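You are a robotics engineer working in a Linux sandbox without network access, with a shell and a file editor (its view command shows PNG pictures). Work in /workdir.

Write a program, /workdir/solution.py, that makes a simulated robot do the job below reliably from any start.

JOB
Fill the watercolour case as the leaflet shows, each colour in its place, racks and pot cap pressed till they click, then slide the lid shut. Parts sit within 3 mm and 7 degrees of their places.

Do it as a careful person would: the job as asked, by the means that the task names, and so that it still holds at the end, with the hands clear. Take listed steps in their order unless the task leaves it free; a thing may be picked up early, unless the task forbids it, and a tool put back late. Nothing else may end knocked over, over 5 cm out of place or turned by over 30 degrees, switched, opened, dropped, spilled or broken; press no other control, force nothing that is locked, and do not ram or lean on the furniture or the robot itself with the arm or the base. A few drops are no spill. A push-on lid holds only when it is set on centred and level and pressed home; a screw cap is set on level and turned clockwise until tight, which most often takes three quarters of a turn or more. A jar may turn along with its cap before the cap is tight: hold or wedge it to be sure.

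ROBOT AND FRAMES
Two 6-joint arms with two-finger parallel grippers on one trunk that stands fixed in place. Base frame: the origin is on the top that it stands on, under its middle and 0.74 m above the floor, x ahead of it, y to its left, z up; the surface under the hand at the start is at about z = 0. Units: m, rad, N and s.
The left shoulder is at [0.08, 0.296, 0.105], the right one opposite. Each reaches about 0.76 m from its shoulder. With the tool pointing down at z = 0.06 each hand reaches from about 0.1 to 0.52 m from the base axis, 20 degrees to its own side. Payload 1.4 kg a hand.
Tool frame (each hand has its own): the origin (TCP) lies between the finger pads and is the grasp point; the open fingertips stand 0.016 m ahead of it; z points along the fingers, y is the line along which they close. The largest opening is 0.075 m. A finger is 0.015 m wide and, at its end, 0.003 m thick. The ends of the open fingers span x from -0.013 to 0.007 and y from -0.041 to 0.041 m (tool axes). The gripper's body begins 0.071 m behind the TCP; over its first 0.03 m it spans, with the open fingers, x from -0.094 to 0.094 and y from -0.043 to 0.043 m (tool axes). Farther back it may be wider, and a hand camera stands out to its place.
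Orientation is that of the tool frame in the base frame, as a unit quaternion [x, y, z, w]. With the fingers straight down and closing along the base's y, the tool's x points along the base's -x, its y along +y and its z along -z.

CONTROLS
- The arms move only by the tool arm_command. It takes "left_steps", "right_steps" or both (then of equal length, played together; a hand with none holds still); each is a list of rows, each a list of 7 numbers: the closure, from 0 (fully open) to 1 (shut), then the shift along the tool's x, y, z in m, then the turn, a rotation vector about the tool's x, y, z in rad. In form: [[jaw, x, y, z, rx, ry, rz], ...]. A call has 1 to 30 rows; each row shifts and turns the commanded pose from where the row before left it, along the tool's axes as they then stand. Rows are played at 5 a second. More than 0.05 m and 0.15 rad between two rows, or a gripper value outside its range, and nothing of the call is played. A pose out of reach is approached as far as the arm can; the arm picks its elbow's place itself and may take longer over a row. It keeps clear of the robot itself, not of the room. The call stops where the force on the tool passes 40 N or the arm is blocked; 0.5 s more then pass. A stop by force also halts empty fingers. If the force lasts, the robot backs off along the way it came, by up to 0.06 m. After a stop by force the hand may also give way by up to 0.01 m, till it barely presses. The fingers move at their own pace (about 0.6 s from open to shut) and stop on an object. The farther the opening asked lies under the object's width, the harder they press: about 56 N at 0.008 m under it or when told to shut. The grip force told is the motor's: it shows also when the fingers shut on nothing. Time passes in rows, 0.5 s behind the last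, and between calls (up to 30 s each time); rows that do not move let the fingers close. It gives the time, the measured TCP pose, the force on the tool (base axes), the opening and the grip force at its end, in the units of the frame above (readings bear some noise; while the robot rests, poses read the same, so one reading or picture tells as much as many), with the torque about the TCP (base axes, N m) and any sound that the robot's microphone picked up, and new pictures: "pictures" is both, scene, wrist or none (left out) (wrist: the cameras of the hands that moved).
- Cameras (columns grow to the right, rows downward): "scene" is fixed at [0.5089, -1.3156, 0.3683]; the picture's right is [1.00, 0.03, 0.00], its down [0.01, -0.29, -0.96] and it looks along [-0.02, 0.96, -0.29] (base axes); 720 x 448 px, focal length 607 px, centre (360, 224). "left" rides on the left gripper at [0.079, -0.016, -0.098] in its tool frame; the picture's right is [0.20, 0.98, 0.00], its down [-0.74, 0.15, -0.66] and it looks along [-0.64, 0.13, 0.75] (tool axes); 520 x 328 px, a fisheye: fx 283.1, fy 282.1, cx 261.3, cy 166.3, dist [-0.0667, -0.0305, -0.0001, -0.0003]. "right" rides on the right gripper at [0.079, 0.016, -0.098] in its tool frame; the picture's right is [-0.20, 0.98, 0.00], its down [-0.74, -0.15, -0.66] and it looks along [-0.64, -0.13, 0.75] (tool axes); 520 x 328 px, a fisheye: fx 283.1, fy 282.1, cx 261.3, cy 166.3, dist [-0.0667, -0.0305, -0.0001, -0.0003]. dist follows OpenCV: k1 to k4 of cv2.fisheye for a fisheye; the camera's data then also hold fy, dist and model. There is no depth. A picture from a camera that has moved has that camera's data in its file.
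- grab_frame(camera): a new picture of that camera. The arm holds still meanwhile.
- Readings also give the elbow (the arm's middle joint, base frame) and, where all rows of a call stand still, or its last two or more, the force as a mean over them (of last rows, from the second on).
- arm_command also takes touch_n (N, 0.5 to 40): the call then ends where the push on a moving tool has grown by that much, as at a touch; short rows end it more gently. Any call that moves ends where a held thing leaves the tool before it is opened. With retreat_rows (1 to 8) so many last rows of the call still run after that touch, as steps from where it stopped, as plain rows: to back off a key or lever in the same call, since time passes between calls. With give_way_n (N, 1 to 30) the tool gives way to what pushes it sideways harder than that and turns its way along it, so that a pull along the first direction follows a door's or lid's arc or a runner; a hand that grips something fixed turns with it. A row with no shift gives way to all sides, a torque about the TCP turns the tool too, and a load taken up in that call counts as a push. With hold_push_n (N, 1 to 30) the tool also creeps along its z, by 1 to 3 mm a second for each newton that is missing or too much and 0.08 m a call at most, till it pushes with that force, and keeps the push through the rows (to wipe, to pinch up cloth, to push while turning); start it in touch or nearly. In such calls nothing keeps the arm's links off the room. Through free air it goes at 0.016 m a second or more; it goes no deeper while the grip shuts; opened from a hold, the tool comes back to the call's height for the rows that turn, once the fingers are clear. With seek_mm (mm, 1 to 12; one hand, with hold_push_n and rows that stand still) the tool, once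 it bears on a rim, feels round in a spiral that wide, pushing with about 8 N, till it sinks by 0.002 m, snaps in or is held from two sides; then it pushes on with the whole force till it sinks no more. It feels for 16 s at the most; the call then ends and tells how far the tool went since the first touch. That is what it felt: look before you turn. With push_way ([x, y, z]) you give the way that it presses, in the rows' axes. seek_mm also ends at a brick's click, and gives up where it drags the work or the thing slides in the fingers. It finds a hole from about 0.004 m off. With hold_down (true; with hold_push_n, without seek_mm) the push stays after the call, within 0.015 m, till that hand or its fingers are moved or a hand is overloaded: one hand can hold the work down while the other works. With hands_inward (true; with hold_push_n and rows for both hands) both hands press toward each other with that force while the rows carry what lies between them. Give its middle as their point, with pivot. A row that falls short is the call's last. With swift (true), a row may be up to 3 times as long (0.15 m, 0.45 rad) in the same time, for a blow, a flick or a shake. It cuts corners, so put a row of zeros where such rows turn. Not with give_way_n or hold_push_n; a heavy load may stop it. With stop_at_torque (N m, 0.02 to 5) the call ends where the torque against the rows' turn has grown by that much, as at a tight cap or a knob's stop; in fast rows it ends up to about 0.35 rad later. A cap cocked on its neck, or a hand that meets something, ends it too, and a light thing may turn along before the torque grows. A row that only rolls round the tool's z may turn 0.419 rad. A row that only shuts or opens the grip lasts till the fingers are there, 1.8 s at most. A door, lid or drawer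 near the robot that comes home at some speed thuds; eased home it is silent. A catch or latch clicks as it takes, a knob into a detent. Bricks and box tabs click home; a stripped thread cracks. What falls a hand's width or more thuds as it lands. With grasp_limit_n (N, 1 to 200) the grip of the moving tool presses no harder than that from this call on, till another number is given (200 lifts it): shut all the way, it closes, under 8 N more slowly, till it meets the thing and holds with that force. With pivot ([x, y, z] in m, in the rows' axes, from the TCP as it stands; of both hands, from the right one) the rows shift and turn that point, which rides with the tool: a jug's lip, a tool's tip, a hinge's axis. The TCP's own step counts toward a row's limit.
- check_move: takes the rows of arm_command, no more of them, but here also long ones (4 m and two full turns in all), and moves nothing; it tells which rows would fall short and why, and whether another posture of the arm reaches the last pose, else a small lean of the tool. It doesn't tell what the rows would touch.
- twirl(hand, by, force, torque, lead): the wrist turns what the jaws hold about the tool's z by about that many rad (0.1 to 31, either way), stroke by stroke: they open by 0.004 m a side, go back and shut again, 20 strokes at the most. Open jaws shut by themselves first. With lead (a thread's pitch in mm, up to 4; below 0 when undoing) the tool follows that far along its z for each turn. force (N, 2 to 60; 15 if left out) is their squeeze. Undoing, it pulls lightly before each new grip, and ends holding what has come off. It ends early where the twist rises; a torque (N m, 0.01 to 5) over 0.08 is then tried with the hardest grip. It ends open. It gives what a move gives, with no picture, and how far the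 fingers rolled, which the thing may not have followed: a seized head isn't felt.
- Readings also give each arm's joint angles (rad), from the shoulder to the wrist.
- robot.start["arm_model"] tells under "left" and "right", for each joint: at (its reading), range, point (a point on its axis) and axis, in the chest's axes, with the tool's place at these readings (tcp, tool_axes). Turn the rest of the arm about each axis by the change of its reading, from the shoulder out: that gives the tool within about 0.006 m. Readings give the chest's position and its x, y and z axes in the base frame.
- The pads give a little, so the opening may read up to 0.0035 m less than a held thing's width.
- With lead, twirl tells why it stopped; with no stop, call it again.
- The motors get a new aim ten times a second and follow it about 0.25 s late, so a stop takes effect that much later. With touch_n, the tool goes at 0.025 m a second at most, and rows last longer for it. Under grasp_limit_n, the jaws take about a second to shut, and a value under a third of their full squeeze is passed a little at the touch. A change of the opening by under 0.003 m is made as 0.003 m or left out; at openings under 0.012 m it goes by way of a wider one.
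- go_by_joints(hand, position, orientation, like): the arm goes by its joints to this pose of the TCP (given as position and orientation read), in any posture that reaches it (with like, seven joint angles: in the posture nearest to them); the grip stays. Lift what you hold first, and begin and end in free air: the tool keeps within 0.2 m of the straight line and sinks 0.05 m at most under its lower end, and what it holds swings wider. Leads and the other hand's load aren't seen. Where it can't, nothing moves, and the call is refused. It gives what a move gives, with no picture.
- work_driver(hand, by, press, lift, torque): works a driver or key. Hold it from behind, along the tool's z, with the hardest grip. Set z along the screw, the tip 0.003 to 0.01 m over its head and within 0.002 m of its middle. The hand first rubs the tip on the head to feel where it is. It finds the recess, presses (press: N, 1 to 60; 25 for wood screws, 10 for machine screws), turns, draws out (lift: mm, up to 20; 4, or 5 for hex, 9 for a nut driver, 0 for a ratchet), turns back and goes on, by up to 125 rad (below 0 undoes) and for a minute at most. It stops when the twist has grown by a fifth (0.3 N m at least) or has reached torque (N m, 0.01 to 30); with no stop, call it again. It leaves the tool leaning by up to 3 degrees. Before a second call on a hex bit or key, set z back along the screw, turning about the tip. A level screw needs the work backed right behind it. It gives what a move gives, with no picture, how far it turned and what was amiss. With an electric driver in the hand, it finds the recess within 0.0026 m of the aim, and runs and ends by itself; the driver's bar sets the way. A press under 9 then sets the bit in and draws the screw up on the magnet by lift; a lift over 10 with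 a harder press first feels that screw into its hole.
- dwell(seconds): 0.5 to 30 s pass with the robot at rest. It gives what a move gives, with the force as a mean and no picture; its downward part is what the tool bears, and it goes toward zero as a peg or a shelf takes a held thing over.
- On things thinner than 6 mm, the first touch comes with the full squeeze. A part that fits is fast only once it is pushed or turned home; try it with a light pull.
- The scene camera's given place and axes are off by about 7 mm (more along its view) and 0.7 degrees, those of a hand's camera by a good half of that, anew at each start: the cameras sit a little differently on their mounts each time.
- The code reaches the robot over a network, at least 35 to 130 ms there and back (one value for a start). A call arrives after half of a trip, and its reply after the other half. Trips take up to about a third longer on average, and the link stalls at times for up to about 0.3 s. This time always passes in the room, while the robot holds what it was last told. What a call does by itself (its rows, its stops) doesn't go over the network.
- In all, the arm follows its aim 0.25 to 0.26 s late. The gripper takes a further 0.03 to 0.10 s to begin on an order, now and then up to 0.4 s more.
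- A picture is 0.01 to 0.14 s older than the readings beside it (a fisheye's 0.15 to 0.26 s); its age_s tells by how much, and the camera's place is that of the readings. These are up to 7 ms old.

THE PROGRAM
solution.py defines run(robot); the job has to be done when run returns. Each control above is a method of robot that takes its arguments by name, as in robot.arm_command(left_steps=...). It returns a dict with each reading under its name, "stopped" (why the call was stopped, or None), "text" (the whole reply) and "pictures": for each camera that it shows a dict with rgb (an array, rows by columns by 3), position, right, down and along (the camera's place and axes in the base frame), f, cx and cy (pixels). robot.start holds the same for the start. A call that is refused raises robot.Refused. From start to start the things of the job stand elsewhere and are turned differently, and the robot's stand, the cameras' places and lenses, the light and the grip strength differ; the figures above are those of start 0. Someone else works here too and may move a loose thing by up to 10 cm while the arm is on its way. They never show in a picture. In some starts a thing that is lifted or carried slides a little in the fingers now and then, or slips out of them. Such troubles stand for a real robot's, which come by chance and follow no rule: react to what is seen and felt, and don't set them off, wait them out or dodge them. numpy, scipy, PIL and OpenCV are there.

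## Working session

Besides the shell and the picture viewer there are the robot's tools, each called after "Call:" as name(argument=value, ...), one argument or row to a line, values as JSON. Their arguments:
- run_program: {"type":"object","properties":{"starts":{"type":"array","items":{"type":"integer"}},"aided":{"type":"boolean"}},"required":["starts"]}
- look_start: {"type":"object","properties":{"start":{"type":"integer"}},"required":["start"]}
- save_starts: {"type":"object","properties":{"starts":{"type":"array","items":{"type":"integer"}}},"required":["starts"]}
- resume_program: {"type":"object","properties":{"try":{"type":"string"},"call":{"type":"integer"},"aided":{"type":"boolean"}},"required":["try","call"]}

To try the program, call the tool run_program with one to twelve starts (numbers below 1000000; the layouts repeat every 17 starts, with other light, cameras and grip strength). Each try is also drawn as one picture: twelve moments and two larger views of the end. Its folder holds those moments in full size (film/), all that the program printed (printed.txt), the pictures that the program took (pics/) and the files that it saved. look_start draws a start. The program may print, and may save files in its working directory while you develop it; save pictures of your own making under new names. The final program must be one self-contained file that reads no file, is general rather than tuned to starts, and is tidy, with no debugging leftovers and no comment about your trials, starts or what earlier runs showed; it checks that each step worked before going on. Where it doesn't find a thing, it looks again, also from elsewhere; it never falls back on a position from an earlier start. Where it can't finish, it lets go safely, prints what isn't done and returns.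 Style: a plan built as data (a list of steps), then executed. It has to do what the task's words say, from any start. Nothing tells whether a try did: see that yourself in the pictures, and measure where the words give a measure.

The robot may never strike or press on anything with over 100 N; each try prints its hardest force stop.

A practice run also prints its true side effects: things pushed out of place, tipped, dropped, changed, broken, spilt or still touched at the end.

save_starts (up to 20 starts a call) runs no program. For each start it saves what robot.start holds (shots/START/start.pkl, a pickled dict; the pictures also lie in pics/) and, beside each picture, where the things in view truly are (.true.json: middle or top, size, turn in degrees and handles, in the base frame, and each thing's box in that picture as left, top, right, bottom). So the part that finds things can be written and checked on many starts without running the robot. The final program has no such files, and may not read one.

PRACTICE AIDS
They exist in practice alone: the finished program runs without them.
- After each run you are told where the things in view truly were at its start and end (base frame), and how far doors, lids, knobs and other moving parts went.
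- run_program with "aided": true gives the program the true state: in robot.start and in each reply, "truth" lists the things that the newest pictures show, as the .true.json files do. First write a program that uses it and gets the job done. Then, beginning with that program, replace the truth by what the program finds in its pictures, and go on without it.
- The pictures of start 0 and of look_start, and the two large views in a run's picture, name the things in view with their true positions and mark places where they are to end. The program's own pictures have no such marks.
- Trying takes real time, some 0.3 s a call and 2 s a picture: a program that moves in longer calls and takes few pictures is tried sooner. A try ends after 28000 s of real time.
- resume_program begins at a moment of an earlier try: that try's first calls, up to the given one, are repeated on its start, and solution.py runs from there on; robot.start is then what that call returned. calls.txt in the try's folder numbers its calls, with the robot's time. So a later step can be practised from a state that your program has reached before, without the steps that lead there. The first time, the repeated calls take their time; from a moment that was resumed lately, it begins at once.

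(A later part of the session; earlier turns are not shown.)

View /workdir/pics/a.png

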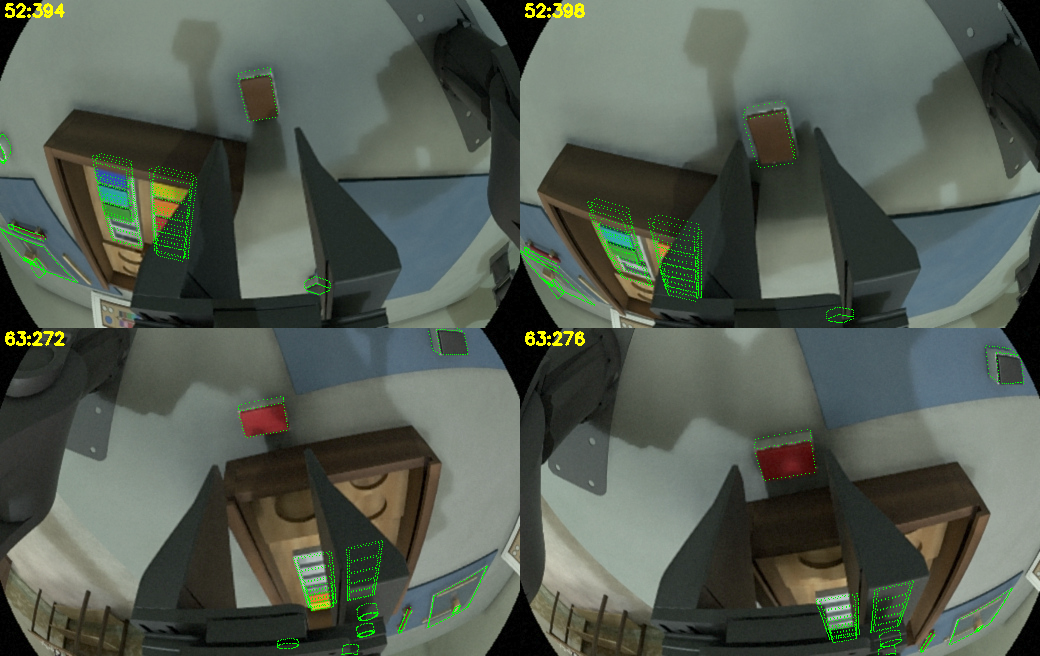

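```bash
cd /workdir && sed -n '165,248p' src/a_geometry.py; cat > t113.py <<'E'
from vw import *
for a in sys.argv[1:]:
    r,c=a.split(':');V,L=views_of(r);v=V[int(c)]
    t=[t for e in L if e[0]<=int(c) for t in e[3].get('truth') or [] if t['name']=='watercolour case'][-1]
    for name,C in (('model',v.e['case']),('true',flat(*t['centre'][:2],t['yaw']*DEG))):
        P=apply(inv(v.tool)@C,CASE_RIM+MM*51*UP)/MM;k=norm(P[:,:2]).argsort()[:5];print(a,name,np.round(P[k]).tolist(),'gap %.0f'%(v.gap/MM))
E
python3 t113.py 062_start52:398 062_start63:276 062_start63:343
```

```text
SHOULDER, UPPER_ARM, FOREARM, WRIST = 0.02, 0.264, (0.245, 0.06), 0.074
TOOL = np.array([0.044, 0.0, 0.1662])
JOINT_LOW = np.array([-2.58, -1.53, 0.25, -1.535, -1.53, -2.055])
JOINT_HIGH = np.array([2.58, 2.05, 3.05, 1.535, 1.53, 2.055])
JOINT_AXES = (2, 1, 1, 1, 0, 2)


def links(root, q):
    """The frames that the six joints turn, and the tool's."""
    q = np.moveaxis(q, -1, 0)
    base = pose(root) @ rot_z(q[0])
    shoulder = base @ shift(SHOULDER) @ rot_y(q[1])
    elbow = shoulder @ shift(z=UPPER_ARM) @ rot_y(q[2] - np.pi / 2)
    pitch = elbow @ shift(FOREARM[0], 0, FOREARM[1]) @ rot_y(q[3] - np.pi / 2)
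    centre = pitch @ shift(z=-WRIST) @ rot_x(q[4])
    roll = centre @ rot_z(q[5])
    return base, shoulder, elbow, pitch, centre, roll, roll @ DOWN @ pose(TOOL)


def forward(root, q):
    return links(root, q)[-1]


def inverse(root, T):
    """Joint angles for a tool pose; not a number where it is too far away."""
    centre = apply(T, -TOOL) - root
    yaw = heading(centre)
    M = rot_z(-yaw) @ T @ DOWN
    pitch = np.arctan2(M[..., 0, 2], M[..., 2, 2])
    r = norm(centre[..., :2]) - SHOULDER + WRIST * np.sin(pitch)
    z = centre[..., 2] + WRIST * np.cos(pitch)
    fore = np.hypot(*FOREARM)
    cosine = (r * r + z * z - UPPER_ARM ** 2 - fore ** 2) / (2 * UPPER_ARM * fore)
    bend = np.where(np.abs(cosine) <= 1, np.arccos(np.clip(cosine, -1, 1)), np.nan)
    shoulder = np.arctan2(r, z) - np.arctan2(fore * np.sin(bend), UPPER_ARM + fore * cosine)
    elbow = bend + np.arctan2(FOREARM[1], FOREARM[0])
    return np.stack([yaw, shoulder, elbow, pitch - shoulder - elbow + np.pi,
                     -np.arcsin(np.clip(M[..., 1, 2], -1, 1)), np.arctan2(M[..., 1, 0], M[..., 1, 1])], -1)


def twists(frames, axes, point):
    """As columns, the nudges of a point that turns about an axis of each frame give."""
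    return np.array([[*np.cross(F[:3, axis], point - F[:3, 3]), *F[:3, axis]] for F, axis in zip(frames, axes)]).T


def jacobian(root, q, point):
    return twists(links(root, q), JOINT_AXES, point)


# The robot as balls (x, y, z, radius). The hand's are in the tool frame, a finger's y from its pad.
FINGER_BALLS = MM * np.array([
    [4.5, 1.3, 14, 2], [-3, 1.3, 14, 2], [4.5, 2, 6, 2.5], [-8, 2, 6, 2.5], [4, 2.5, -2, 3],
    [-11, 2.5, -2, 3], [3, 3.5, -11, 4], [-14, 3.5, -11, 4], [2, 5.5, -21, 6], [-18, 5.5, -21, 6],
    [0, 8, -32, 8], [-22, 8, -32, 8], [-3, 11, -45, 11], [-27, 11, -45, 11],
    [-3, 12, -60, 12], [-45, 11, -50, 11], [-65, 12, -61, 12], [-83, 12, -66, 11]])
BODY_BALLS = MM * np.array(
    [[x, y, -80, 12] for x in (0, -28, -56, -83) for y in (-33, 0, 33)]
    + [[-44, 0, z, 36] for z in (-112, -140, -170)] + [[x, 0, -108, 10] for x in (5, 30, 55)])
CAMERA_BALL = MM * np.array([87, 0, -107, 21])
HAND_OUTLINE = MM * np.array([[0, 0, -20, 55], [-45, 0, -80, 65], [-44, 0, -150, 42], [20, 0, -95, 50], [85, 0, -107, 40]])
UPPER_BALLS = np.array([[0, 0, z, 0.04 if z else 0.048] for z in np.linspace(0, UPPER_ARM, 7)]
                       + [[0, y, UPPER_ARM, 0.04] for y in (-0.03, 0.03)])
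FORE_BALLS = np.array([[x, 0, FOREARM[1], 0.038] for x in np.linspace(0.03, FOREARM[0], 6)]
                      + [[FOREARM[0], y, FOREARM[1], 0.038] for y in (-0.03, 0.03)])
MOTOR_BALLS = np.array([[0.035, 0, -WRIST, 0.038], [0.072, 0, -WRIST, 0.04]])
PILLAR_BALLS = np.array([[0, 0, -0.09, 0.038], [0, 0, -0.06, 0.038]])
MAST_BALLS = np.array([[0, 0, 0.01, 0.056], [0, 0, 0.04, 0.057], [0, 0, 0.08, 0.041]]
                      + [[0.004 - 0.31 * s, 0, 0.07 + 0.95 * s, 0.027] for s in np.arange(0.03, 0.75, 0.035)])
FOOT = MM * np.array([39, 103, 59])     # the box round an arm's foot that the controller keeps the hand out of


def hand_balls(side, gap):
    camera = CAMERA_BALL + (0, -0.018 * side, 0, 0)
    return np.vstack([(FINGER_BALLS + (0, gap / 2, 0, 0)) * (1, s, 1, 1) for s in (1, -1)]
                     + [BODY_BALLS, camera])


def arm_balls(root, q):
    """Balls round the pillar and upper arm, balls round the forearm and wrist, and the tool pose."""
    base, shoulder, elbow, pitch, _, _, tool = links(root, q)
    upper = np.concatenate([placed(base, PILLAR_BALLS), placed(shoulder, UPPER_BALLS)], -2)
    return upper, np.concatenate([placed(elbow, FORE_BALLS), placed(pitch, MOTOR_BALLS)], -2), tool

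062_start52:398 model [[-38.0, -27.0, -20.0], [-32.0, -39.0, -20.0], [-46.0, -24.0, -20.0], [-27.0, -50.0, -20.0], [-57.0, -29.0, -20.0]] gap 34
062_start52:398 true [[-50.0, -37.0, -20.0], [-45.0, -49.0, -20.0], [-58.0, -34.0, -20.0], [-40.0, -60.0, -21.0], [-69.0, -39.0, -20.0]] gap 34
062_start63:276 model [[-33.0, -4.0, -16.0], [-32.0, 8.0, -16.0], [-33.0, -17.0, -16.0], [-32.0, 21.0, -16.0], [-34.0, -29.0, -16.0]] gap 44
062_start63:276 true [[-32.0, -4.0, -16.0], [-32.0, 9.0, -16.0], [-33.0, -16.0, -16.0], [-31.0, 21.0, -16.0], [-33.0, -29.0, -16.0]] gap 44
062_start63:343 model [[-34.0, -2.0, -18.0], [-33.0, 10.0, -18.0], [-35.0, -15.0, -18.0], [-33.0, 23.0, -18.0], [-35.0, -27.0, -18.0]] gap 44
062_start63:343 true [[-33.0, -1.0, -18.0], [-33.0, 11.0, -18.0], [-34.0, -14.0, -18.0], [-32.0, 24.0, -18.0], [-35.0, -26.0, -18.0]] gap 44
```

```bash
cd /workdir && cat > t114.py <<'E'
from vw import *
r=sys.argv[1];V,L=views_of(r)
for e in L:
    if int(sys.argv[2])<=e[0]<=int(sys.argv[3]) and 'right_position' in e[3] and e[1]!='grab_frame':
        d=e[3];print(e[0],np.round(d['right_position'],3),np.round(d['right_joint angles'],2),d['right_contact_force'],d['right_moment'],[l[:110] for l in d['text'].split('\n') if not l.startswith(('left_','right_','chest','clock','force stops'))and 'joints allow' not in l])
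E
python3 t114.py 062_start52 393 402; python3 t114.py 062_start63 271 280;python3 t114.py 062_start63 378 385; python3 -c "
import pickle;s=pickle.load(open('shots/0/start.pkl','rb'));print(s['arm_model']['right']['range'])"
```

```text
393 [ 0.198 -0.387  0.076] [-0.32 -0.44  0.    2.36  1.16  1.56 -1.21] [2.8, 0.8, 1.1] [0.02, 0.05, 0.04] []
395 [ 0.195 -0.384  0.031] [-0.32 -0.4   0.    2.51  0.98  1.54 -1.19] [-4.1, 3.6, 19.8] [0.16, -0.81, 0.24] []
396 [ 0.193 -0.383  0.028] [-0.32 -0.4   0.    2.52  0.97  1.55 -1.2 ] [-8.3, 5.2, 35.0] [0.43, -1.58, 0.26] []
397 [ 0.195 -0.384  0.031] [-0.32 -0.4   0.    2.52  0.97  1.55 -1.2 ] [-4.9, 3.0, 20.2] [0.22, -0.9, 0.12] []
399 [ 0.195 -0.385  0.03 ] [-0.32 -0.4   0.    2.52  0.97  1.55 -1.22] [-3.8, 3.1, 19.7] [0.31, -0.86, 0.08] []
400 [ 0.193 -0.385  0.028] [-0.33 -0.41  0.    2.53  0.96  1.55 -1.23] [-7.6, 4.9, 33.6] [0.48, -1.43, 0.19] []
401 [ 0.196 -0.386  0.032] [-0.32 -0.42  0.    2.52  0.97  1.55 -1.23] [-1.0, -0.4, 2.4] [0.01, -0.1, 0.04] ['stops so far: 1, the hardest at 45 N', 'stopped in row 3 (right hand): the force on the tool passed its limit at 45 N (the readings are from after the']
402 [ 0.196 -0.386  0.033] [-0.32 -0.42  0.    2.52  0.97  1.55 -1.23] [0.2, -0.5, 0.2] [0.05, 0.01, 0.01] ['stops so far: 1, the hardest at 45 N']
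271 [ 0.2   -0.306  0.077] [-0.24 -0.39  0.    2.33  1.2   1.58  0.69] [2.0, -0.9, 1.3] [0.07, 0.03, -0.06] []
273 [ 0.195 -0.306  0.03 ] [-0.24 -0.34  0.    2.49  1.01  1.58  0.68] [-1.2, 2.1, 20.4] [-0.92, -0.11, -0.11] []
274 [ 0.193 -0.305  0.028] [-0.24 -0.33  0.    2.5   1.    1.58  0.68] [-2.6, 3.3, 32.3] [-1.46, -0.24, -0.13] []
275 [ 0.199 -0.305  0.033] [-0.24 -0.34  0.    2.48  1.01  1.57  0.68] [-1.0, 1.5, 17.3] [-0.78, -0.03, -0.03] []
277 [ 0.198 -0.306  0.032] [-0.24 -0.34  0.    2.48  1.01  1.57  0.68] [-0.6, 2.3, 20.1] [-0.85, -0.03, -0.01] []
278 [ 0.196 -0.306  0.03 ] [-0.24 -0.33  0.    2.48  1.    1.57  0.68] [-1.4, 4.2, 32.2] [-1.5, -0.08, -0.05] []
279 [ 0.199 -0.306  0.033] [-0.24 -0.34  0.    2.48  1.01  1.57  0.68] [0.0, 1.3, 3.6] [-0.24, -0.02, 0.04] ['stops so far: 1, the hardest at 43 N', 'stopped in row 3 (right hand): the force on the tool passed its limit at 43 N (the readings are from after the']
280 [ 0.198 -0.305  0.034] [-0.24 -0.34  0.    2.48  1.01  1.57  0.68] [0.2, 0.3, 0.3] [-0.1, 0.04, 0.02] ['stops so far: 1, the hardest at 43 N']
378 [ 0.199 -0.307  0.075] [ 0.26 -0.59  0.    2.44  1.3   1.57 -1.75] [0.4, -0.3, 2.0] [0.0, 0.05, -0.07] ['stops so far: 2, the hardest at 46 N']
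380 [ 0.197 -0.306  0.018] [ 0.28 -0.55  0.    2.65  1.05  1.57 -1.73] [0.5, -1.8, 1.3] [0.04, 0.03, 0.04] ['stops so far: 2, the hardest at 46 N']
381 [ 0.195 -0.306  0.014] [ 0.29 -0.54  0.    2.66  1.03  1.58 -1.71] [-1.5, 0.5, 17.0] [-0.02, 0.52, 0.05] ['stops so far: 2, the hardest at 46 N']
383 [ 0.196 -0.306  0.021] [ 0.27 -0.55  0.    2.64  1.07  1.57 -1.74] [-0.6, 1.9, -1.4] [-0.02, -0.05, -0.05] ['stops so far: 2, the hardest at 46 N']
384 [ 0.197 -0.306  0.021] [ 0.27 -0.55  0.    2.64  1.07  1.56 -1.75] [-0.5, 1.2, -1.2] [-0.03, -0.06, -0.04] ['stops so far: 2, the hardest at 46 N']
385 [ 0.196 -0.306  0.077] [ 0.26 -0.6   0.    2.43  1.32  1.56 -1.75] [-0.1, 1.0, -2.6] [-0.03, -0.01, -0.03] ['stops so far: 2, the hardest at 46 N']
[[-2.58309, 3.01942], [-1.53589, 2.05949], [0.0, 0.0], [0.03491, 3.05433], [-1.53589, 1.53589], [0.03491, 3.10669], [-2.05949, 2.05949]]
```

```bash
cd /workdir && for s in 53 64; do echo "=== $s"; W=150 ./tr.sh 062_start$s 5; done; echo === 56; ./tr.sh 062_start56 3 pan
```

```text
=== 53
113 held ['0.75', '0.75', '0.76'] 202 [-0.1 0.1 0.0 | -0.1 -0.3 -0.1] gap 36.1
113 OFF [2.6 -0.3 0.8 | 0.2 -0.9 -0.3] [-2.4  4.1 -1.2] 
115 held ['0.70', '0.71', '0.70'] 200 [0.0 -0.1 -0.0 | 0.2 0.2 0.1] gap 36.1
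122 held ['0.75', '0.75', '0.75'] 202 [-0.0 0.1 0.0 | -0.0 -0.0 -0.1] gap 36.1
122 OFF [2.6 -0.3 0.7 | 0.5 -0.7 -0.0] [-1.6  4.8 -0.3] 
124 TROUBLE warm rack the warm rack would not go in t0 203s
--
290 held ['0.73', '0.73', '0.73'] 200 [-0.0 0.1 -0.1 | -0.1 -0.1 -0.1] gap 36.1
290 OFF [0.3 -1.9 1.0 | -0.5 0.3 0.1] [ 2.2 -5.4  2.6] 
292 held ['0.74', '0.74', '0.74'] 198 [0.1 -0.0 -0.1 | -0.3 0.2 0.0] gap 36.1
300 held ['0.79', '0.79', '0.79'] 174 [-0.1 0.0 -0.0 | -0.1 -1.3 0.0] gap 36.1
300 OFF [-27.1 26.2 9.4 | 6.5 7.1 1.8] [ 5.2 -5.5  2.3] 
302 TROUBLE cool rack the cool rack would not go in t1 417s
--
471 spot pan red ['0.71'] [-2.1 -1.3 -0.2 | 0.2 0.4 0.4] tilt 0
471 miss [-1.9  0.2  6. ]
473 gap 29.0 51.0 [-0.3 -0.4  0.6]
477 held ['0.28', '0.34', '0.39'] 62 [-8.4 0.1 2.4 | -0.8 -31.4 -0.3] gap 29.0
477 ways 0 -1000.0
477 TROUBLE red pan the red pan would not go in t2 607s
--
724 == green pan left False cost 0.0 r 0.43 tilt 7>8 w 20 c 0.0
729 spot pan green ['0.76'] [-0.9 1.4 -0.7 | -0.0 -0.0 0.6] tilt 0
731 feel: seen -1.1 felt [-0.1 -0.1] [ 2.4 -1.4  9.8] step 14 depth 8
732 spot pan green ['0.12'] [-5.8 -2.4 -0.0 | -0.0 0.0 8.0] tilt 0
732 TROUBLE green pan the pan is not where it was t3 946s
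--
791 == brown pan left False cost 0.5 r 0.15 tilt 30>32 w 30 c 0.0
796 spot pan None ['0.86'] [2.5 -2.6 0.6 | 0.1 0.1 0.5] tilt 90
798 feel: seen 0.9 felt [2.7 2.7] [-4.9  2.9 19. ] step 14 depth 8
799 spot pan None ['0.16'] [3.4 -2.2 0.1 | 0.1 0.0 -5.3] tilt 90
799 TROUBLE brown pan the pan is not where it was t4 1044s
--
814 == brown pan right False cost 1.1 r 0.48 tilt 45>17 w 20 c 0.0
820   >> right hand out of reach, row 3 (row 3: the arm would meet the robot's body; short by 0.009 m and 0.017 rad)
823 spot pan None ['0.82'] [3.7 1.3 4.0 | 0.2 0.1 -1.3] tilt 90
824   >> right hand out of reach, row 2 (row 2: the arm would meet the robot's body; short by 0.011 m and 0.017 rad)
824 TROUBLE brown pan it fell short t5 1086s
=== 64
40   >> left hand out of reach, row 11 (row 11: joint 4 at its end (1 is at the shoulder); short by 0.022 m and 0.07 rad)
40 TROUBLE look over the bench the left arm was held up: it fell short t0 31s
--
329 miss [-4.5  4.1  7.3]
332 gap 29.1 51.2 [ 0.8 -0.5  0.2]
336 held ['0.67', '0.71', '0.71'] 32 [0.7 0.3 0.3 | -0.1 -0.5 -1.1] gap 29.1
338 put [-0.8 0.4 1.5 | 0.1 -0.2 0.0]
342 spot pan None ['0.60'] [2.9 0.9 0.5 | 0.0 0.1 0.7] tilt 0
342 TROUBLE blue pan the pan is not black t1 359s
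--
370 held ['0.64', '0.68', '0.68'] 34 [-0.1 -0.7 0.2 | 0.0 -0.3 -0.1] gap 18.9
372 put [-1.5 3.4 -2.0 | 0.4 0.8 0.7]
376 spot pan None ['0.43'] [0.7 20.1 2.1 | 0.1 0.0 -5.8] tilt 90
376 == blue pan right False cost 0.8 r 0.46 tilt 38>24 w 20 c 0.0
381 spot pan None ['0.24'] [-6.1 -6.2 0.9 | -0.0 -0.1 2.0] tilt 90
381 TROUBLE blue pan the pan is not where it was t2 449s
=== 56
219 touch [-1.9 -1.2 4.6 | -0.4 0.8 0.1] [-0.1 -0.8 14.2]
220 drawn [74.   4.8 -0. ] [11.2 3.2 -5.0 | 0.9 -2.0 0.1] [-2.5 -0.5 -0.8]
223 spot pan purple ['0.16'] [-12.3 18.2 3.0 | -0.0 -0.0 -4.6] tilt 0
223 TROUBLE purple pan the pan is not where it was t0 266s
--
255 touch [-0.2 -0.0 1.1 | -0.0 0.1 -0.3] [-1.5  3.4  9.6]
256 drawn [70.3  8.3 -0. ] [9.3 7.7 -7.2 | 2.2 -2.7 0.7] [-2.3 -1.8 -0.4]
259 spot pan purple ['0.13'] [17.9 -19.0 1.8 | 0.0 0.0 3.7] tilt 0
259 TROUBLE purple pan the pan is not where it was t1 297s
--
441 == brown pan right False cost 2.8 r 0.09 tilt 23>23 w 20 c 0.0
445 spot pan brown ['0.32'] [0.6 1.7 4.0 | 0.0 -0.0 0.9] tilt 0
445 TROUBLE brown pan the pan is not where it was t2 489s
470 search 6 views; found [('brown', (0.6))] 18
470 TROUBLE brown pan the brown pan is out of reach t3 515s
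```

```bash
cd /workdir && cat > t115.py <<'E'
import pickle,glob,numpy as np,os
for d in sorted(glob.glob('runs/0[3-9]*')):
    if not os.path.exists(d+'/log.pkl'): continue
    try: L=pickle.load(open(d+'/log.pkl','rb'))['log']
    except Exception: continue
    grips=[k for k,e in enumerate(L) if 'grasp_limit_n' in e[2]]
    out=[]
    for k,e in enumerate(L):
        if 'left the tool' in e[3]['text']:
            g=max([j for j in grips if j<k],default=k);h='left' if '(left' in e[3]['stopped'] else 'right'
            p,q=np.array(L[g][3][h+'_position']),np.array(e[3][h+'_position'])
            out.append('c%d +%dcalls %.1fs dz%.0f dxy%.0f g%.0f'%(e[0],k-g,e[3]['clock']-L[g][3]['clock'],1000*(q-p)[2],1000*np.hypot(*(q-p)[:2]),1000*L[g][3][h+'_finger_gap']))
    if out: print(d[5:],len(grips),' | '.join(out))
E
python3 t115.py; W=130 ./nn.sh 062_start53 40 330 | grep "OFF\|==\|SITS\|PRESSED\|STEP"
```

```text
054_start31 18 c547 +48calls 89.9s dz42 dxy205 g29
054_start33 19 c210 +6calls 12.6s dz13 dxy319 g19
055_start31 10 c190 +1calls 2.0s dz60 dxy1 g13
055_start33 4 c517 +1calls 1.6s dz5 dxy7 g2
056_start17 34 c589 +5calls 10.7s dz11 dxy301 g31
062_start51 34 c158 +1calls 1.6s dz55 dxy0 g29 | c344 +1calls 1.8s dz55 dxy11 g29 | c861 +1calls 1.8s dz60 dxy2 g13
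57 STEP warm rack s1 115s
57 == warm rack left True cost 0.1 r 0.32 tilt 8>8 w 37 c 0.0
77 OFF [2.4 -0.0 0.3 | 0.4 -0.5 -0.2] [-2.3  5.5 -0.5] 
86 OFF [2.8 -0.3 0.5 | 0.3 -0.6 0.0] [-2.1  4.2 -0.5] 
95 OFF [2.0 0.0 0.5 | 0.4 -0.6 -0.2] [-2.7  4.4  0. ] 
104 OFF [2.6 -0.2 0.9 | 0.1 -1.0 -0.0] [-3.1  4.1  0. ] 
113 OFF [2.6 -0.3 0.8 | 0.2 -0.9 -0.3] [-2.4  4.1 -1.2] 
122 OFF [2.6 -0.3 0.7 | 0.5 -0.7 -0.0] [-1.6  4.8 -0.3] 
157 == put away tilt 7 lean 0
168 STEP warm rack None
168 == warm rack left False cost 0.0 r 0.28 tilt 1>0 w 37 c 0.0
186 == warm rack right True cost 0.0 r 0.40 tilt 0>0 w 37 c 0.0
208 OFF [-0.5 -0.0 0.3 | 0.4 0.5 0.2] [3.2 1.9 2.5] 
215 SITS rack [0.9, 0.92] [-0.2  0.3  1.1] 
215 STEP click the warm rack s2 298s
225 PRESSED 
225 STEP cool rack s3 306s
225 == cool rack left True cost 0.3 r 0.42 tilt 0>0 w 37 c 0.0
251 OFF [0.7 4.6 1.9 | 1.2 0.3 0.1] [ 4.5 -4.8  3. ] 
260 OFF [-11.4 12.5 13.7 | 3.8 9.0 -0.3] [ 3.1 -4.7  5.7] 
269 OFF [0.8 4.1 1.3 | 0.5 0.1 0.1] [ 4.1 -5.5  2.7] 
281 OFF [-15.0 39.6 17.4 | 8.7 6.8 0.7] [ 3.9 -9.3  4.4] 
290 OFF [0.3 -1.9 1.0 | -0.5 0.3 0.1] [ 2.2 -5.4  2.6] 
300 OFF [-27.1 26.2 9.4 | 6.5 7.1 1.8] [ 5.2 -5.5  2.3] 
```

```bash
cd /workdir && W=190 ./nn.sh 062_start53 66 86; W=190 ./nn.sh 062_start53 240 282; python3 t110.py 062_start53 case 0 400; S=2 Z=130 A=0.0 python3 t112.py 062_start53:77 062_start53:86 062_start53:251 062_start53:260
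```

```text
66 gap 36.1 51.5 [-0.3 -0.5 -0.1]
70 held ['0.71', '0.72', '0.71'] 200 [0.5 0.2 0.0 | 0.1 0.3 0.2] gap 36.1
70 case 0.90 n 226 [2.7 -3.6 4.6 | -1.1 0.4 0.1]
77 held ['0.78', '0.78', '0.78'] 202 [-0.0 0.1 0.0 | -0.1 -0.3 -0.1] gap 36.1
77 case 0.86 n 162 [0.0 -0.2 5.0 | -0.9 0.3 -0.2]
77 OFF [2.4 -0.0 0.3 | 0.4 -0.5 -0.2] [-2.3  5.5 -0.5] 
79 held ['0.71', '0.71', '0.70'] 200 [0.1 -0.1 -0.0 | 0.1 0.3 0.1] gap 36.1
79 case 0.89 n 226 [0.3 0.1 6.4 | -1.1 0.2 0.1]
86 held ['0.76', '0.76', '0.75'] 200 [-0.0 0.1 0.0 | 0.0 -0.1 -0.1] gap 36.1
86 case 0.86 n 164 [0.1 -0.0 5.2 | -1.1 0.6 -0.1]
86 OFF [2.8 -0.3 0.5 | 0.3 -0.6 0.0] [-2.1  4.2 -0.5] 
240 gap 36.1 50.7 [-0.1 -0.1  1.2]
244 held ['0.74', '0.73', '0.73'] 205 [-0.3 0.3 0.1 | -0.3 -0.1 -0.2] gap 36.1
244 case 0.83 n 394 [1.4 -1.7 4.2 | -0.8 0.4 0.2]
251 held ['0.77', '0.77', '0.76'] 204 [-0.1 -0.1 0.1 | 0.3 -0.2 0.1] gap 36.1
251 case 0.78 n 359 [-2.1 -0.3 4.4 | -0.6 0.5 -0.2]
251 OFF [0.7 4.6 1.9 | 1.2 0.3 0.1] [ 4.5 -4.8  3. ] 
253 held ['0.73', '0.73', '0.72'] 205 [0.0 0.1 0.1 | -0.2 0.2 -0.1] gap 36.1
253 case 0.83 n 403 [-0.6 0.4 3.1 | -0.3 0.5 -0.2]
260 held ['0.79', '0.79', '0.79'] 203 [-0.7 -0.1 -0.0 | 0.3 -5.8 0.2] gap 36.1
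260 case 0.79 n 365 [-0.0 -0.7 3.6 | -0.6 0.8 -0.2]
260 OFF [-11.4 12.5 13.7 | 3.8 9.0 -0.3] [ 3.1 -4.7  5.7] 
262 held ['0.72', '0.72', '0.72'] 203 [0.0 -0.1 0.1 | 0.2 0.3 0.1] gap 36.1
262 case 0.81 n 394 [1.6 -0.8 2.8 | -0.6 0.6 0.1]
269 held ['0.74', '0.73', '0.73'] 203 [-0.1 -0.1 0.0 | 0.1 0.1 0.2] gap 36.1
269 case 0.78 n 352 [-0.6 0.6 4.3 | -0.4 0.5 -0.1]
269 OFF [0.8 4.1 1.3 | 0.5 0.1 0.1] [ 4.1 -5.5  2.7] 
271 held ['0.72', '0.72', '0.72'] 204 [0.0 0.1 0.1 | -0.2 0.2 -0.3] gap 36.1
271 case 0.84 n 384 [0.7 -1.0 3.3 | -0.5 0.6 -0.1]
281 held ['0.81', '0.81', '0.81'] 199 [-0.5 0.1 -0.4 | -0.8 -2.7 0.3] gap 36.1
281 case 0.35 n 250 [-0.1 -4.5 1.6 | -2.3 0.8 -0.2]
281 OFF [-15.0 39.6 17.4 | 8.7 6.8 0.7] [ 3.9 -9.3  4.4] 
1 watercolour  [264.0, -86.0, 26.0] -180.0 t 0 | 275 watercolour  [267.0, -87.0, 26.0] 179.0 t 0 | 277 watercolour  [276.0, -93.0, 25.0] 179.0 t 0 | 279 watercolour  [276.0, -89.0, 26.0] 179.0 t 0 | 280 watercolour  [273.0, -74.0, 26.0] -180.0 t 0 | 293 watercolour  [280.0, -76.0, 26.0] -180.0 t 0 | 296 watercolour  [287.0, -79.0, 26.0] 179.0 t 0 | 297 watercolour  [307.0, -104.0, 26.0] 179.0 t 0 | 299 watercolour  [303.0, -101.0, 26.0] 180.0 t 0 | 
```

View /workdir/pics/a.png

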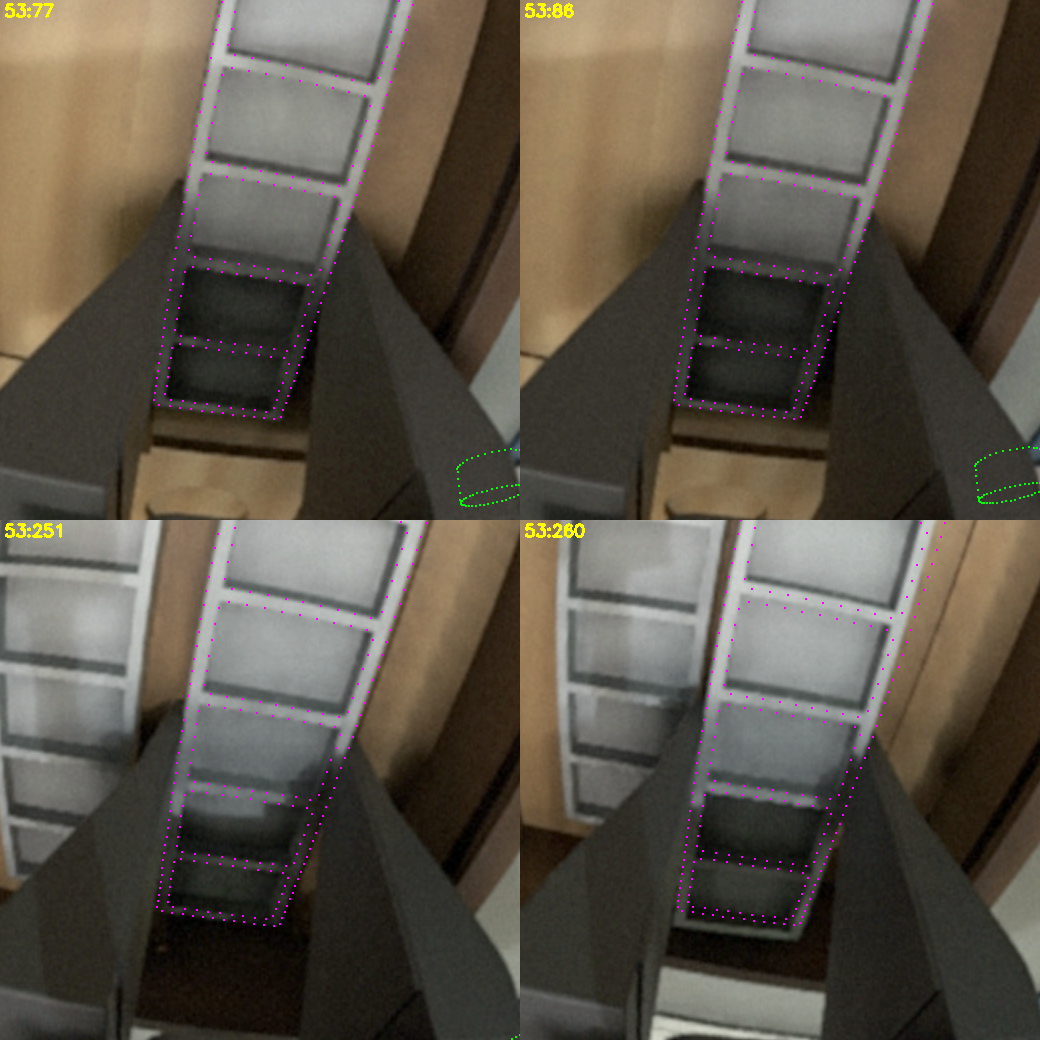

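```bash
cd /workdir && cat t85.py; python3 t85.py 062_start53 244 260 | cut -c1-170; python3 - <<'E'
import sys;sys.argv=['']
from dl import *
for r in ('062_start53','062_start64'):
  w=loadck(r,'s3')
  for a in w.arms: print(a.name,np.round(a.rub,2),a.stops,np.round(a.errors*1000).astype(int))
E
```

```text
# t85.py RUN from to: per call: rows, tcp, force, aim-motor
from dl import *;import os
run,a,b=sys.argv[1],int(sys.argv[2]),int(sys.argv[3]);L=pickle.load(open(rundir(run)+'/log.pkl','rb'));w=loadck(run,'s1' if os.path.exists(rundir(run)+'/ck_s1.pkl') else 's15');lags={l['call']:l for l in L['lags']}
for c,n,kw,r in L['log']:
    if a<=c<=b and n!='grab_frame':
        for arm in w.arms:
            m=arm.motor.copy();arm.read(r)
            if np.abs(m-arm.motor).max()>.003 and c>a or arm.name==kw.get('hand'):
                l=lags.get(c)
                print(c,n[:3],arm.name[0],'pad',np.round(apply(arm.tool,PAD)/MM).astype(int),'t%d'%(tilt_of(arm.tool@DOWN)/DEG),'F',np.round(r[arm.name+'_contact_force']).astype(int),'g%.1f'%(arm.gap/MM),'' if l is None else 'lag %s want %s'%(np.round((l['aim']-l['motor'])*100).astype(int),np.round(apply(forward(arm.root,l['path'][-1]),PAD)/MM).astype(int)),(r['stopped'] or '')[:40])
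245 arm l pad [296 -52  51] t7 F [-4  6 -2] g36.1 lag [0 1 0 1 2 2] want [299 -49  52] 
245 arm r pad [  75 -549  172] t16 F [ 0 -2  0] g0.0 lag [0 1 0 1 2 2] want [ 299 -649   52] 
246 arm l pad [295 -48  30] t8 F [ 4 -5  0] g36.1 lag [ 0 -5  2 -3  1  1] want [299 -49  34] 
247 arm l pad [297 -49  28] t8 F [ 4 -5  1] g36.1 lag [ 0 -3  2 -3  1  1] want [299 -49  28] 
248 arm l pad [293 -50  28] t7 F [ 4 -4  1] g36.1 lag [-1 -3  2 -1 -1  1] want [293 -50  28] 
249 arm l pad [292 -60  28] t7 F [-3  6 -1] g36.1 lag [-1  3 -2  0  1  1] want [293 -57  28] 
250 arm l pad [292 -60  23] t1 F [ 4 -5  3] g36.1 lag [ 1 -2  2 -1  0 -2] want [294 -55  21] 
252 arm l pad [292 -59  79] t1 F [-4  5 -3] g36.1 lag [ 0  2 -1  1  0 -1] want [292 -59  78] 
254 arm l pad [298 -62  47] t4 F [-5  6 -3] g36.1 lag [ 0  3 -3  6  1  1] want [288 -49  51] 
255 arm l pad [297 -60  45] t4 F [ 4 -5  4] g36.1 lag [ 0  0  2  3  1 -1] want [288 -49  33] 
256 arm l pad [296 -60  41] t4 F [ 1 -2  8] g36.1 lag [ 0  6  4  4  0 -1] want [288 -49  27] 
257 arm l pad [298 -60  40] t5 F [-2  0  5] g36.1 lag [ 2  6  0  2  1 -1] want [294 -50  27] 
258 arm l pad [302 -68  39] t4 F [-9 11  4] g36.1 lag [ 0  6 -1  2 -1  1] want [294 -57  27] 
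259 arm l pad [303 -67  34] t4 F [ 3 -5  6] g36.1 lag [ 0  0  3  2 -1  0] want [292 -56  20] 
left [0.52 1.05 0.92 0.89 0.79 0.85] [18 21 27 25 11 14] [  0   2  -1  63  20 -54  12  -1   2  -4  -1   4  -2   1   1]
right [0.72 0.99 1.06 0.89 1.14 0.96] [35 32 32 30 25 32] [  9 -15   1  23   6 -68  30  24  33   0  -2   4   6  -5  -3]
left [0.45 0.91 0.96 0.97 1.06 0.83] [41 35 35 35 25 37] [ -5  -7  -7 -12   8  53  24   9   8   1   3   0  -9  -5  -2]
right [0.57 1.01 0.95 1.1  1.   0.93] [9 8 8 7 6 9] [ 22  -8   2 -16 -52  39   7   4   5   5   2  -3 -10   5  -4]
```

```bash
cd /workdir && for s in 51 52 56 61 63 67 53 64; do echo -n "$s: "; awk '/STEP yellow pan/{exit} / OFF /{printf "%s ", $3 "," $4 "," $5}' runs/062_start$s/notes.txt; echo; done; cat > t116.py <<'E'
from vw import *
V,L=views_of(sys.argv[1]);n=sys.argv[4]
for e in L:
    if int(sys.argv[2])<=e[0]<=int(sys.argv[3]) and e[1]!='grab_frame':
        d=e[3];print(e[0],np.round(d[n+'_joint angles'],2),d[n+'_contact_force'],d[n+'_moment'])
E
python3 t116.py 062_start53 244 259 left; python3 t111.py 062_start53 s3; S=1.2 python3 t112.py 062_start53:253 062_start53:260
```

```text
51: [0.0,0.0,0.1 [-4.0,2.5,11.8 [-0.1,-0.2,1.8 
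52: [-0.4,-0.4,0.4 [0.6,0.1,0.7 
56: [-0.5,-0.4,0.2 [-0.1,0.2,0.8 
61: [0.1,3.4,1.0 [0.0,-0.3,0.2 [0.5,0.1,0.8 
63: [-0.5,-0.2,0.8 [-0.4,0.6,1.2 
67: [0.1,3.8,0.4 [-0.4,-0.5,0.3 [0.5,0.3,1.1 
53: [2.4,-0.0,0.3 [2.8,-0.3,0.5 [2.0,0.0,0.5 [2.6,-0.2,0.9 [2.6,-0.3,0.8 [2.6,-0.3,0.7 [-0.5,-0.0,0.3 [0.7,4.6,1.9 [-11.4,12.5,13.7 [0.8,4.1,1.3 [-15.0,39.6,17.4 [0.3,-1.9,1.0 [-27.1,26.2,9.4 [-0.8,0.6,0.8 
64: [0.3,0.0,1.1 [0.4,0.1,1.5 
245 [0.94 0.82 0.   0.9  1.42 1.66 1.01] [-3.5, 5.9, -2.3] [-0.04, 0.03, -0.04]
246 [0.94 0.82 0.   0.98 1.35 1.67 1.01] [4.5, -4.8, 0.3] [0.02, 0.07, -0.04]
247 [0.94 0.81 0.   1.01 1.32 1.68 1.02] [4.5, -4.8, 1.4] [-0.01, 0.15, -0.04]
248 [0.95 0.8  0.   1.03 1.3  1.66 1.02] [4.0, -4.5, 1.2] [0.05, -0.03, -0.05]
249 [0.96 0.83 0.   0.98 1.33 1.66 1.04] [-3.1, 6.0, -1.4] [-0.05, 0.07, -0.03]
250 [0.9  0.73 0.   1.18 1.14 1.52 0.98] [4.5, -4.8, 3.0] [0.11, 0.21, 0.05]
252 [0.9  0.73 0.   0.96 1.37 1.52 0.97] [-3.9, 5.1, -2.6] [-0.07, 0.0, 0.01]
254 [0.92 0.91 0.   0.78 1.48 1.57 0.99] [-4.9, 5.7, -2.8] [-0.13, -0.09, -0.07]
255 [0.92 0.87 0.   0.85 1.42 1.57 0.98] [3.7, -4.6, 4.0] [-0.06, -0.15, -0.07]
256 [0.92 0.87 0.   0.86 1.41 1.57 0.98] [1.4, -1.6, 8.0] [-0.1, -0.4, -0.06]
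257 [0.91 0.9  0.   0.82 1.44 1.57 0.97] [-1.7, 0.1, 5.2] [-0.03, -0.35, -0.08]
258 [0.91 0.94 0.   0.74 1.47 1.56 0.98] [-9.2, 11.2, 3.8] [-0.39, -0.67, 0.21]
259 [0.9  0.71 0.   1.16 1.12 1.53 0.96] [3.1, -4.7, 5.7] [0.04, -0.3, 0.02]
s3 lid(412 -365 12 t1 s0.93) rack(484 289 11 t0 s0.82) brush(300 -364 18 t0 s0.76) cap(233 -430 11 t1 s0.65) well(245 -362 14 t0 s0.88) well(186 -244 11 t19 s0.85) pot(156 -351 11 t1 s0.75) blue(342 361 13 t1 s0.78) teal(257 282 13 t0 s0.78) red(204 361 13 t0 s0.76) purple(179 266 13 t0 s0.76) yellow(267 142 13 t0 s0.73) black(334 139 13 t1 s0.73) green(465 146 13 t0 s0.71) pink(414 146 13 t1 s0.66) orange(396 347 13 t0 s0.65) pan(157 180 10 t90 s0.75) case (252 -80 y-179)
```

View /workdir/pics/a.png

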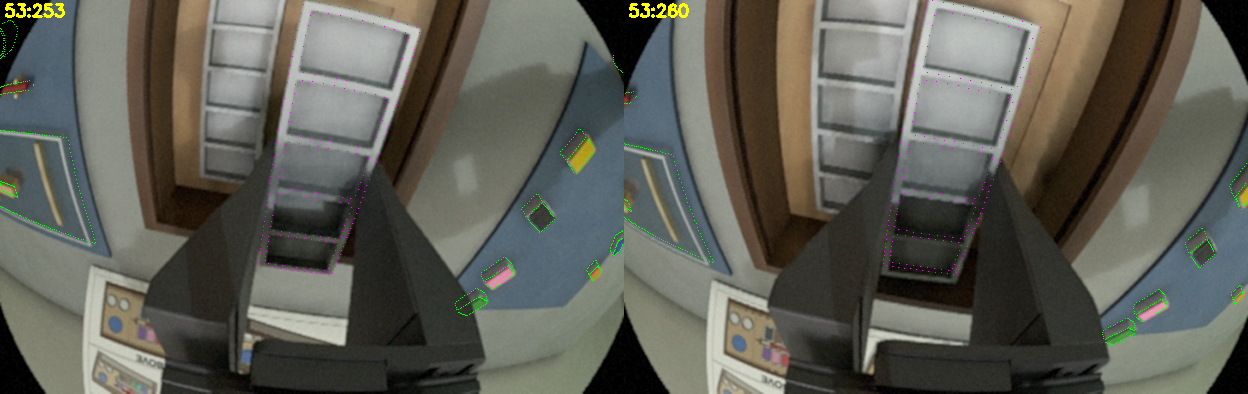

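```bash
cd /workdir && S=2.5 Z=52 A=0.02 C=4 python3 t112.py 062_start53:729 062_start53:732 062_start53:796 062_start53:799 062_start51:392 062_start51:707 062_start52:363 062_start52:366 062_start52:460 062_start63:195 062_start63:242 062_start63:681; python3 t110.py 062_start53 pan 725 735;  python3 t110.py 062_start53 pan 795 800; python3 t110.py 062_start63 rinsing 600 700; python3 t110.py 062_start51 rinsing 680 740
```

```text
730 paint pan [430.0, 210.0, 13.0] -115.0 t 0 | 
797 paint pan [174.0, 170.0, 15.0] 99.0 t 90 | 
660 rinsing pot [595.0, -690.0, 12.0] -68.0 t 0 | 
704 rinsing pot [505.0, -745.0, 52.0] -140.0 t 1 | 706 rinsing pot [328.0, -199.0, 58.0] -72.0 t 1 | 708 rinsing pot [334.0, -197.0, 15.0] -72.0 t 9 | 711 rinsing pot [323.0, -201.0, 77.0] -72.0 t 9 | 712 rinsing pot [368.0, -180.0, 155.0] -164.0 t 42 | 714 rinsing pot [327.0, -205.0, 153.0] -79.0 t 40 | 716 rinsing pot [205.0, -235.0, 142.0] -63.0 t 43 | 718 rinsing pot [229.0, -183.0, 147.0] 35.0 t 49 | 720 rinsing pot [276.0, -319.0, 152.0] 10.0 t 54 | 722 rinsing pot [16.0, -147.0, 142.0] 11.0 t 42 | 725 rinsing pot [318.0, 130.0, 67.0] -34.0 t 20 | 727 rinsing pot [325.0, 147.0, 19.0] -33.0 t 26 | 730 rinsing pot [326.0, 143.0, 12.0] -31.0 t 0 | 
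```

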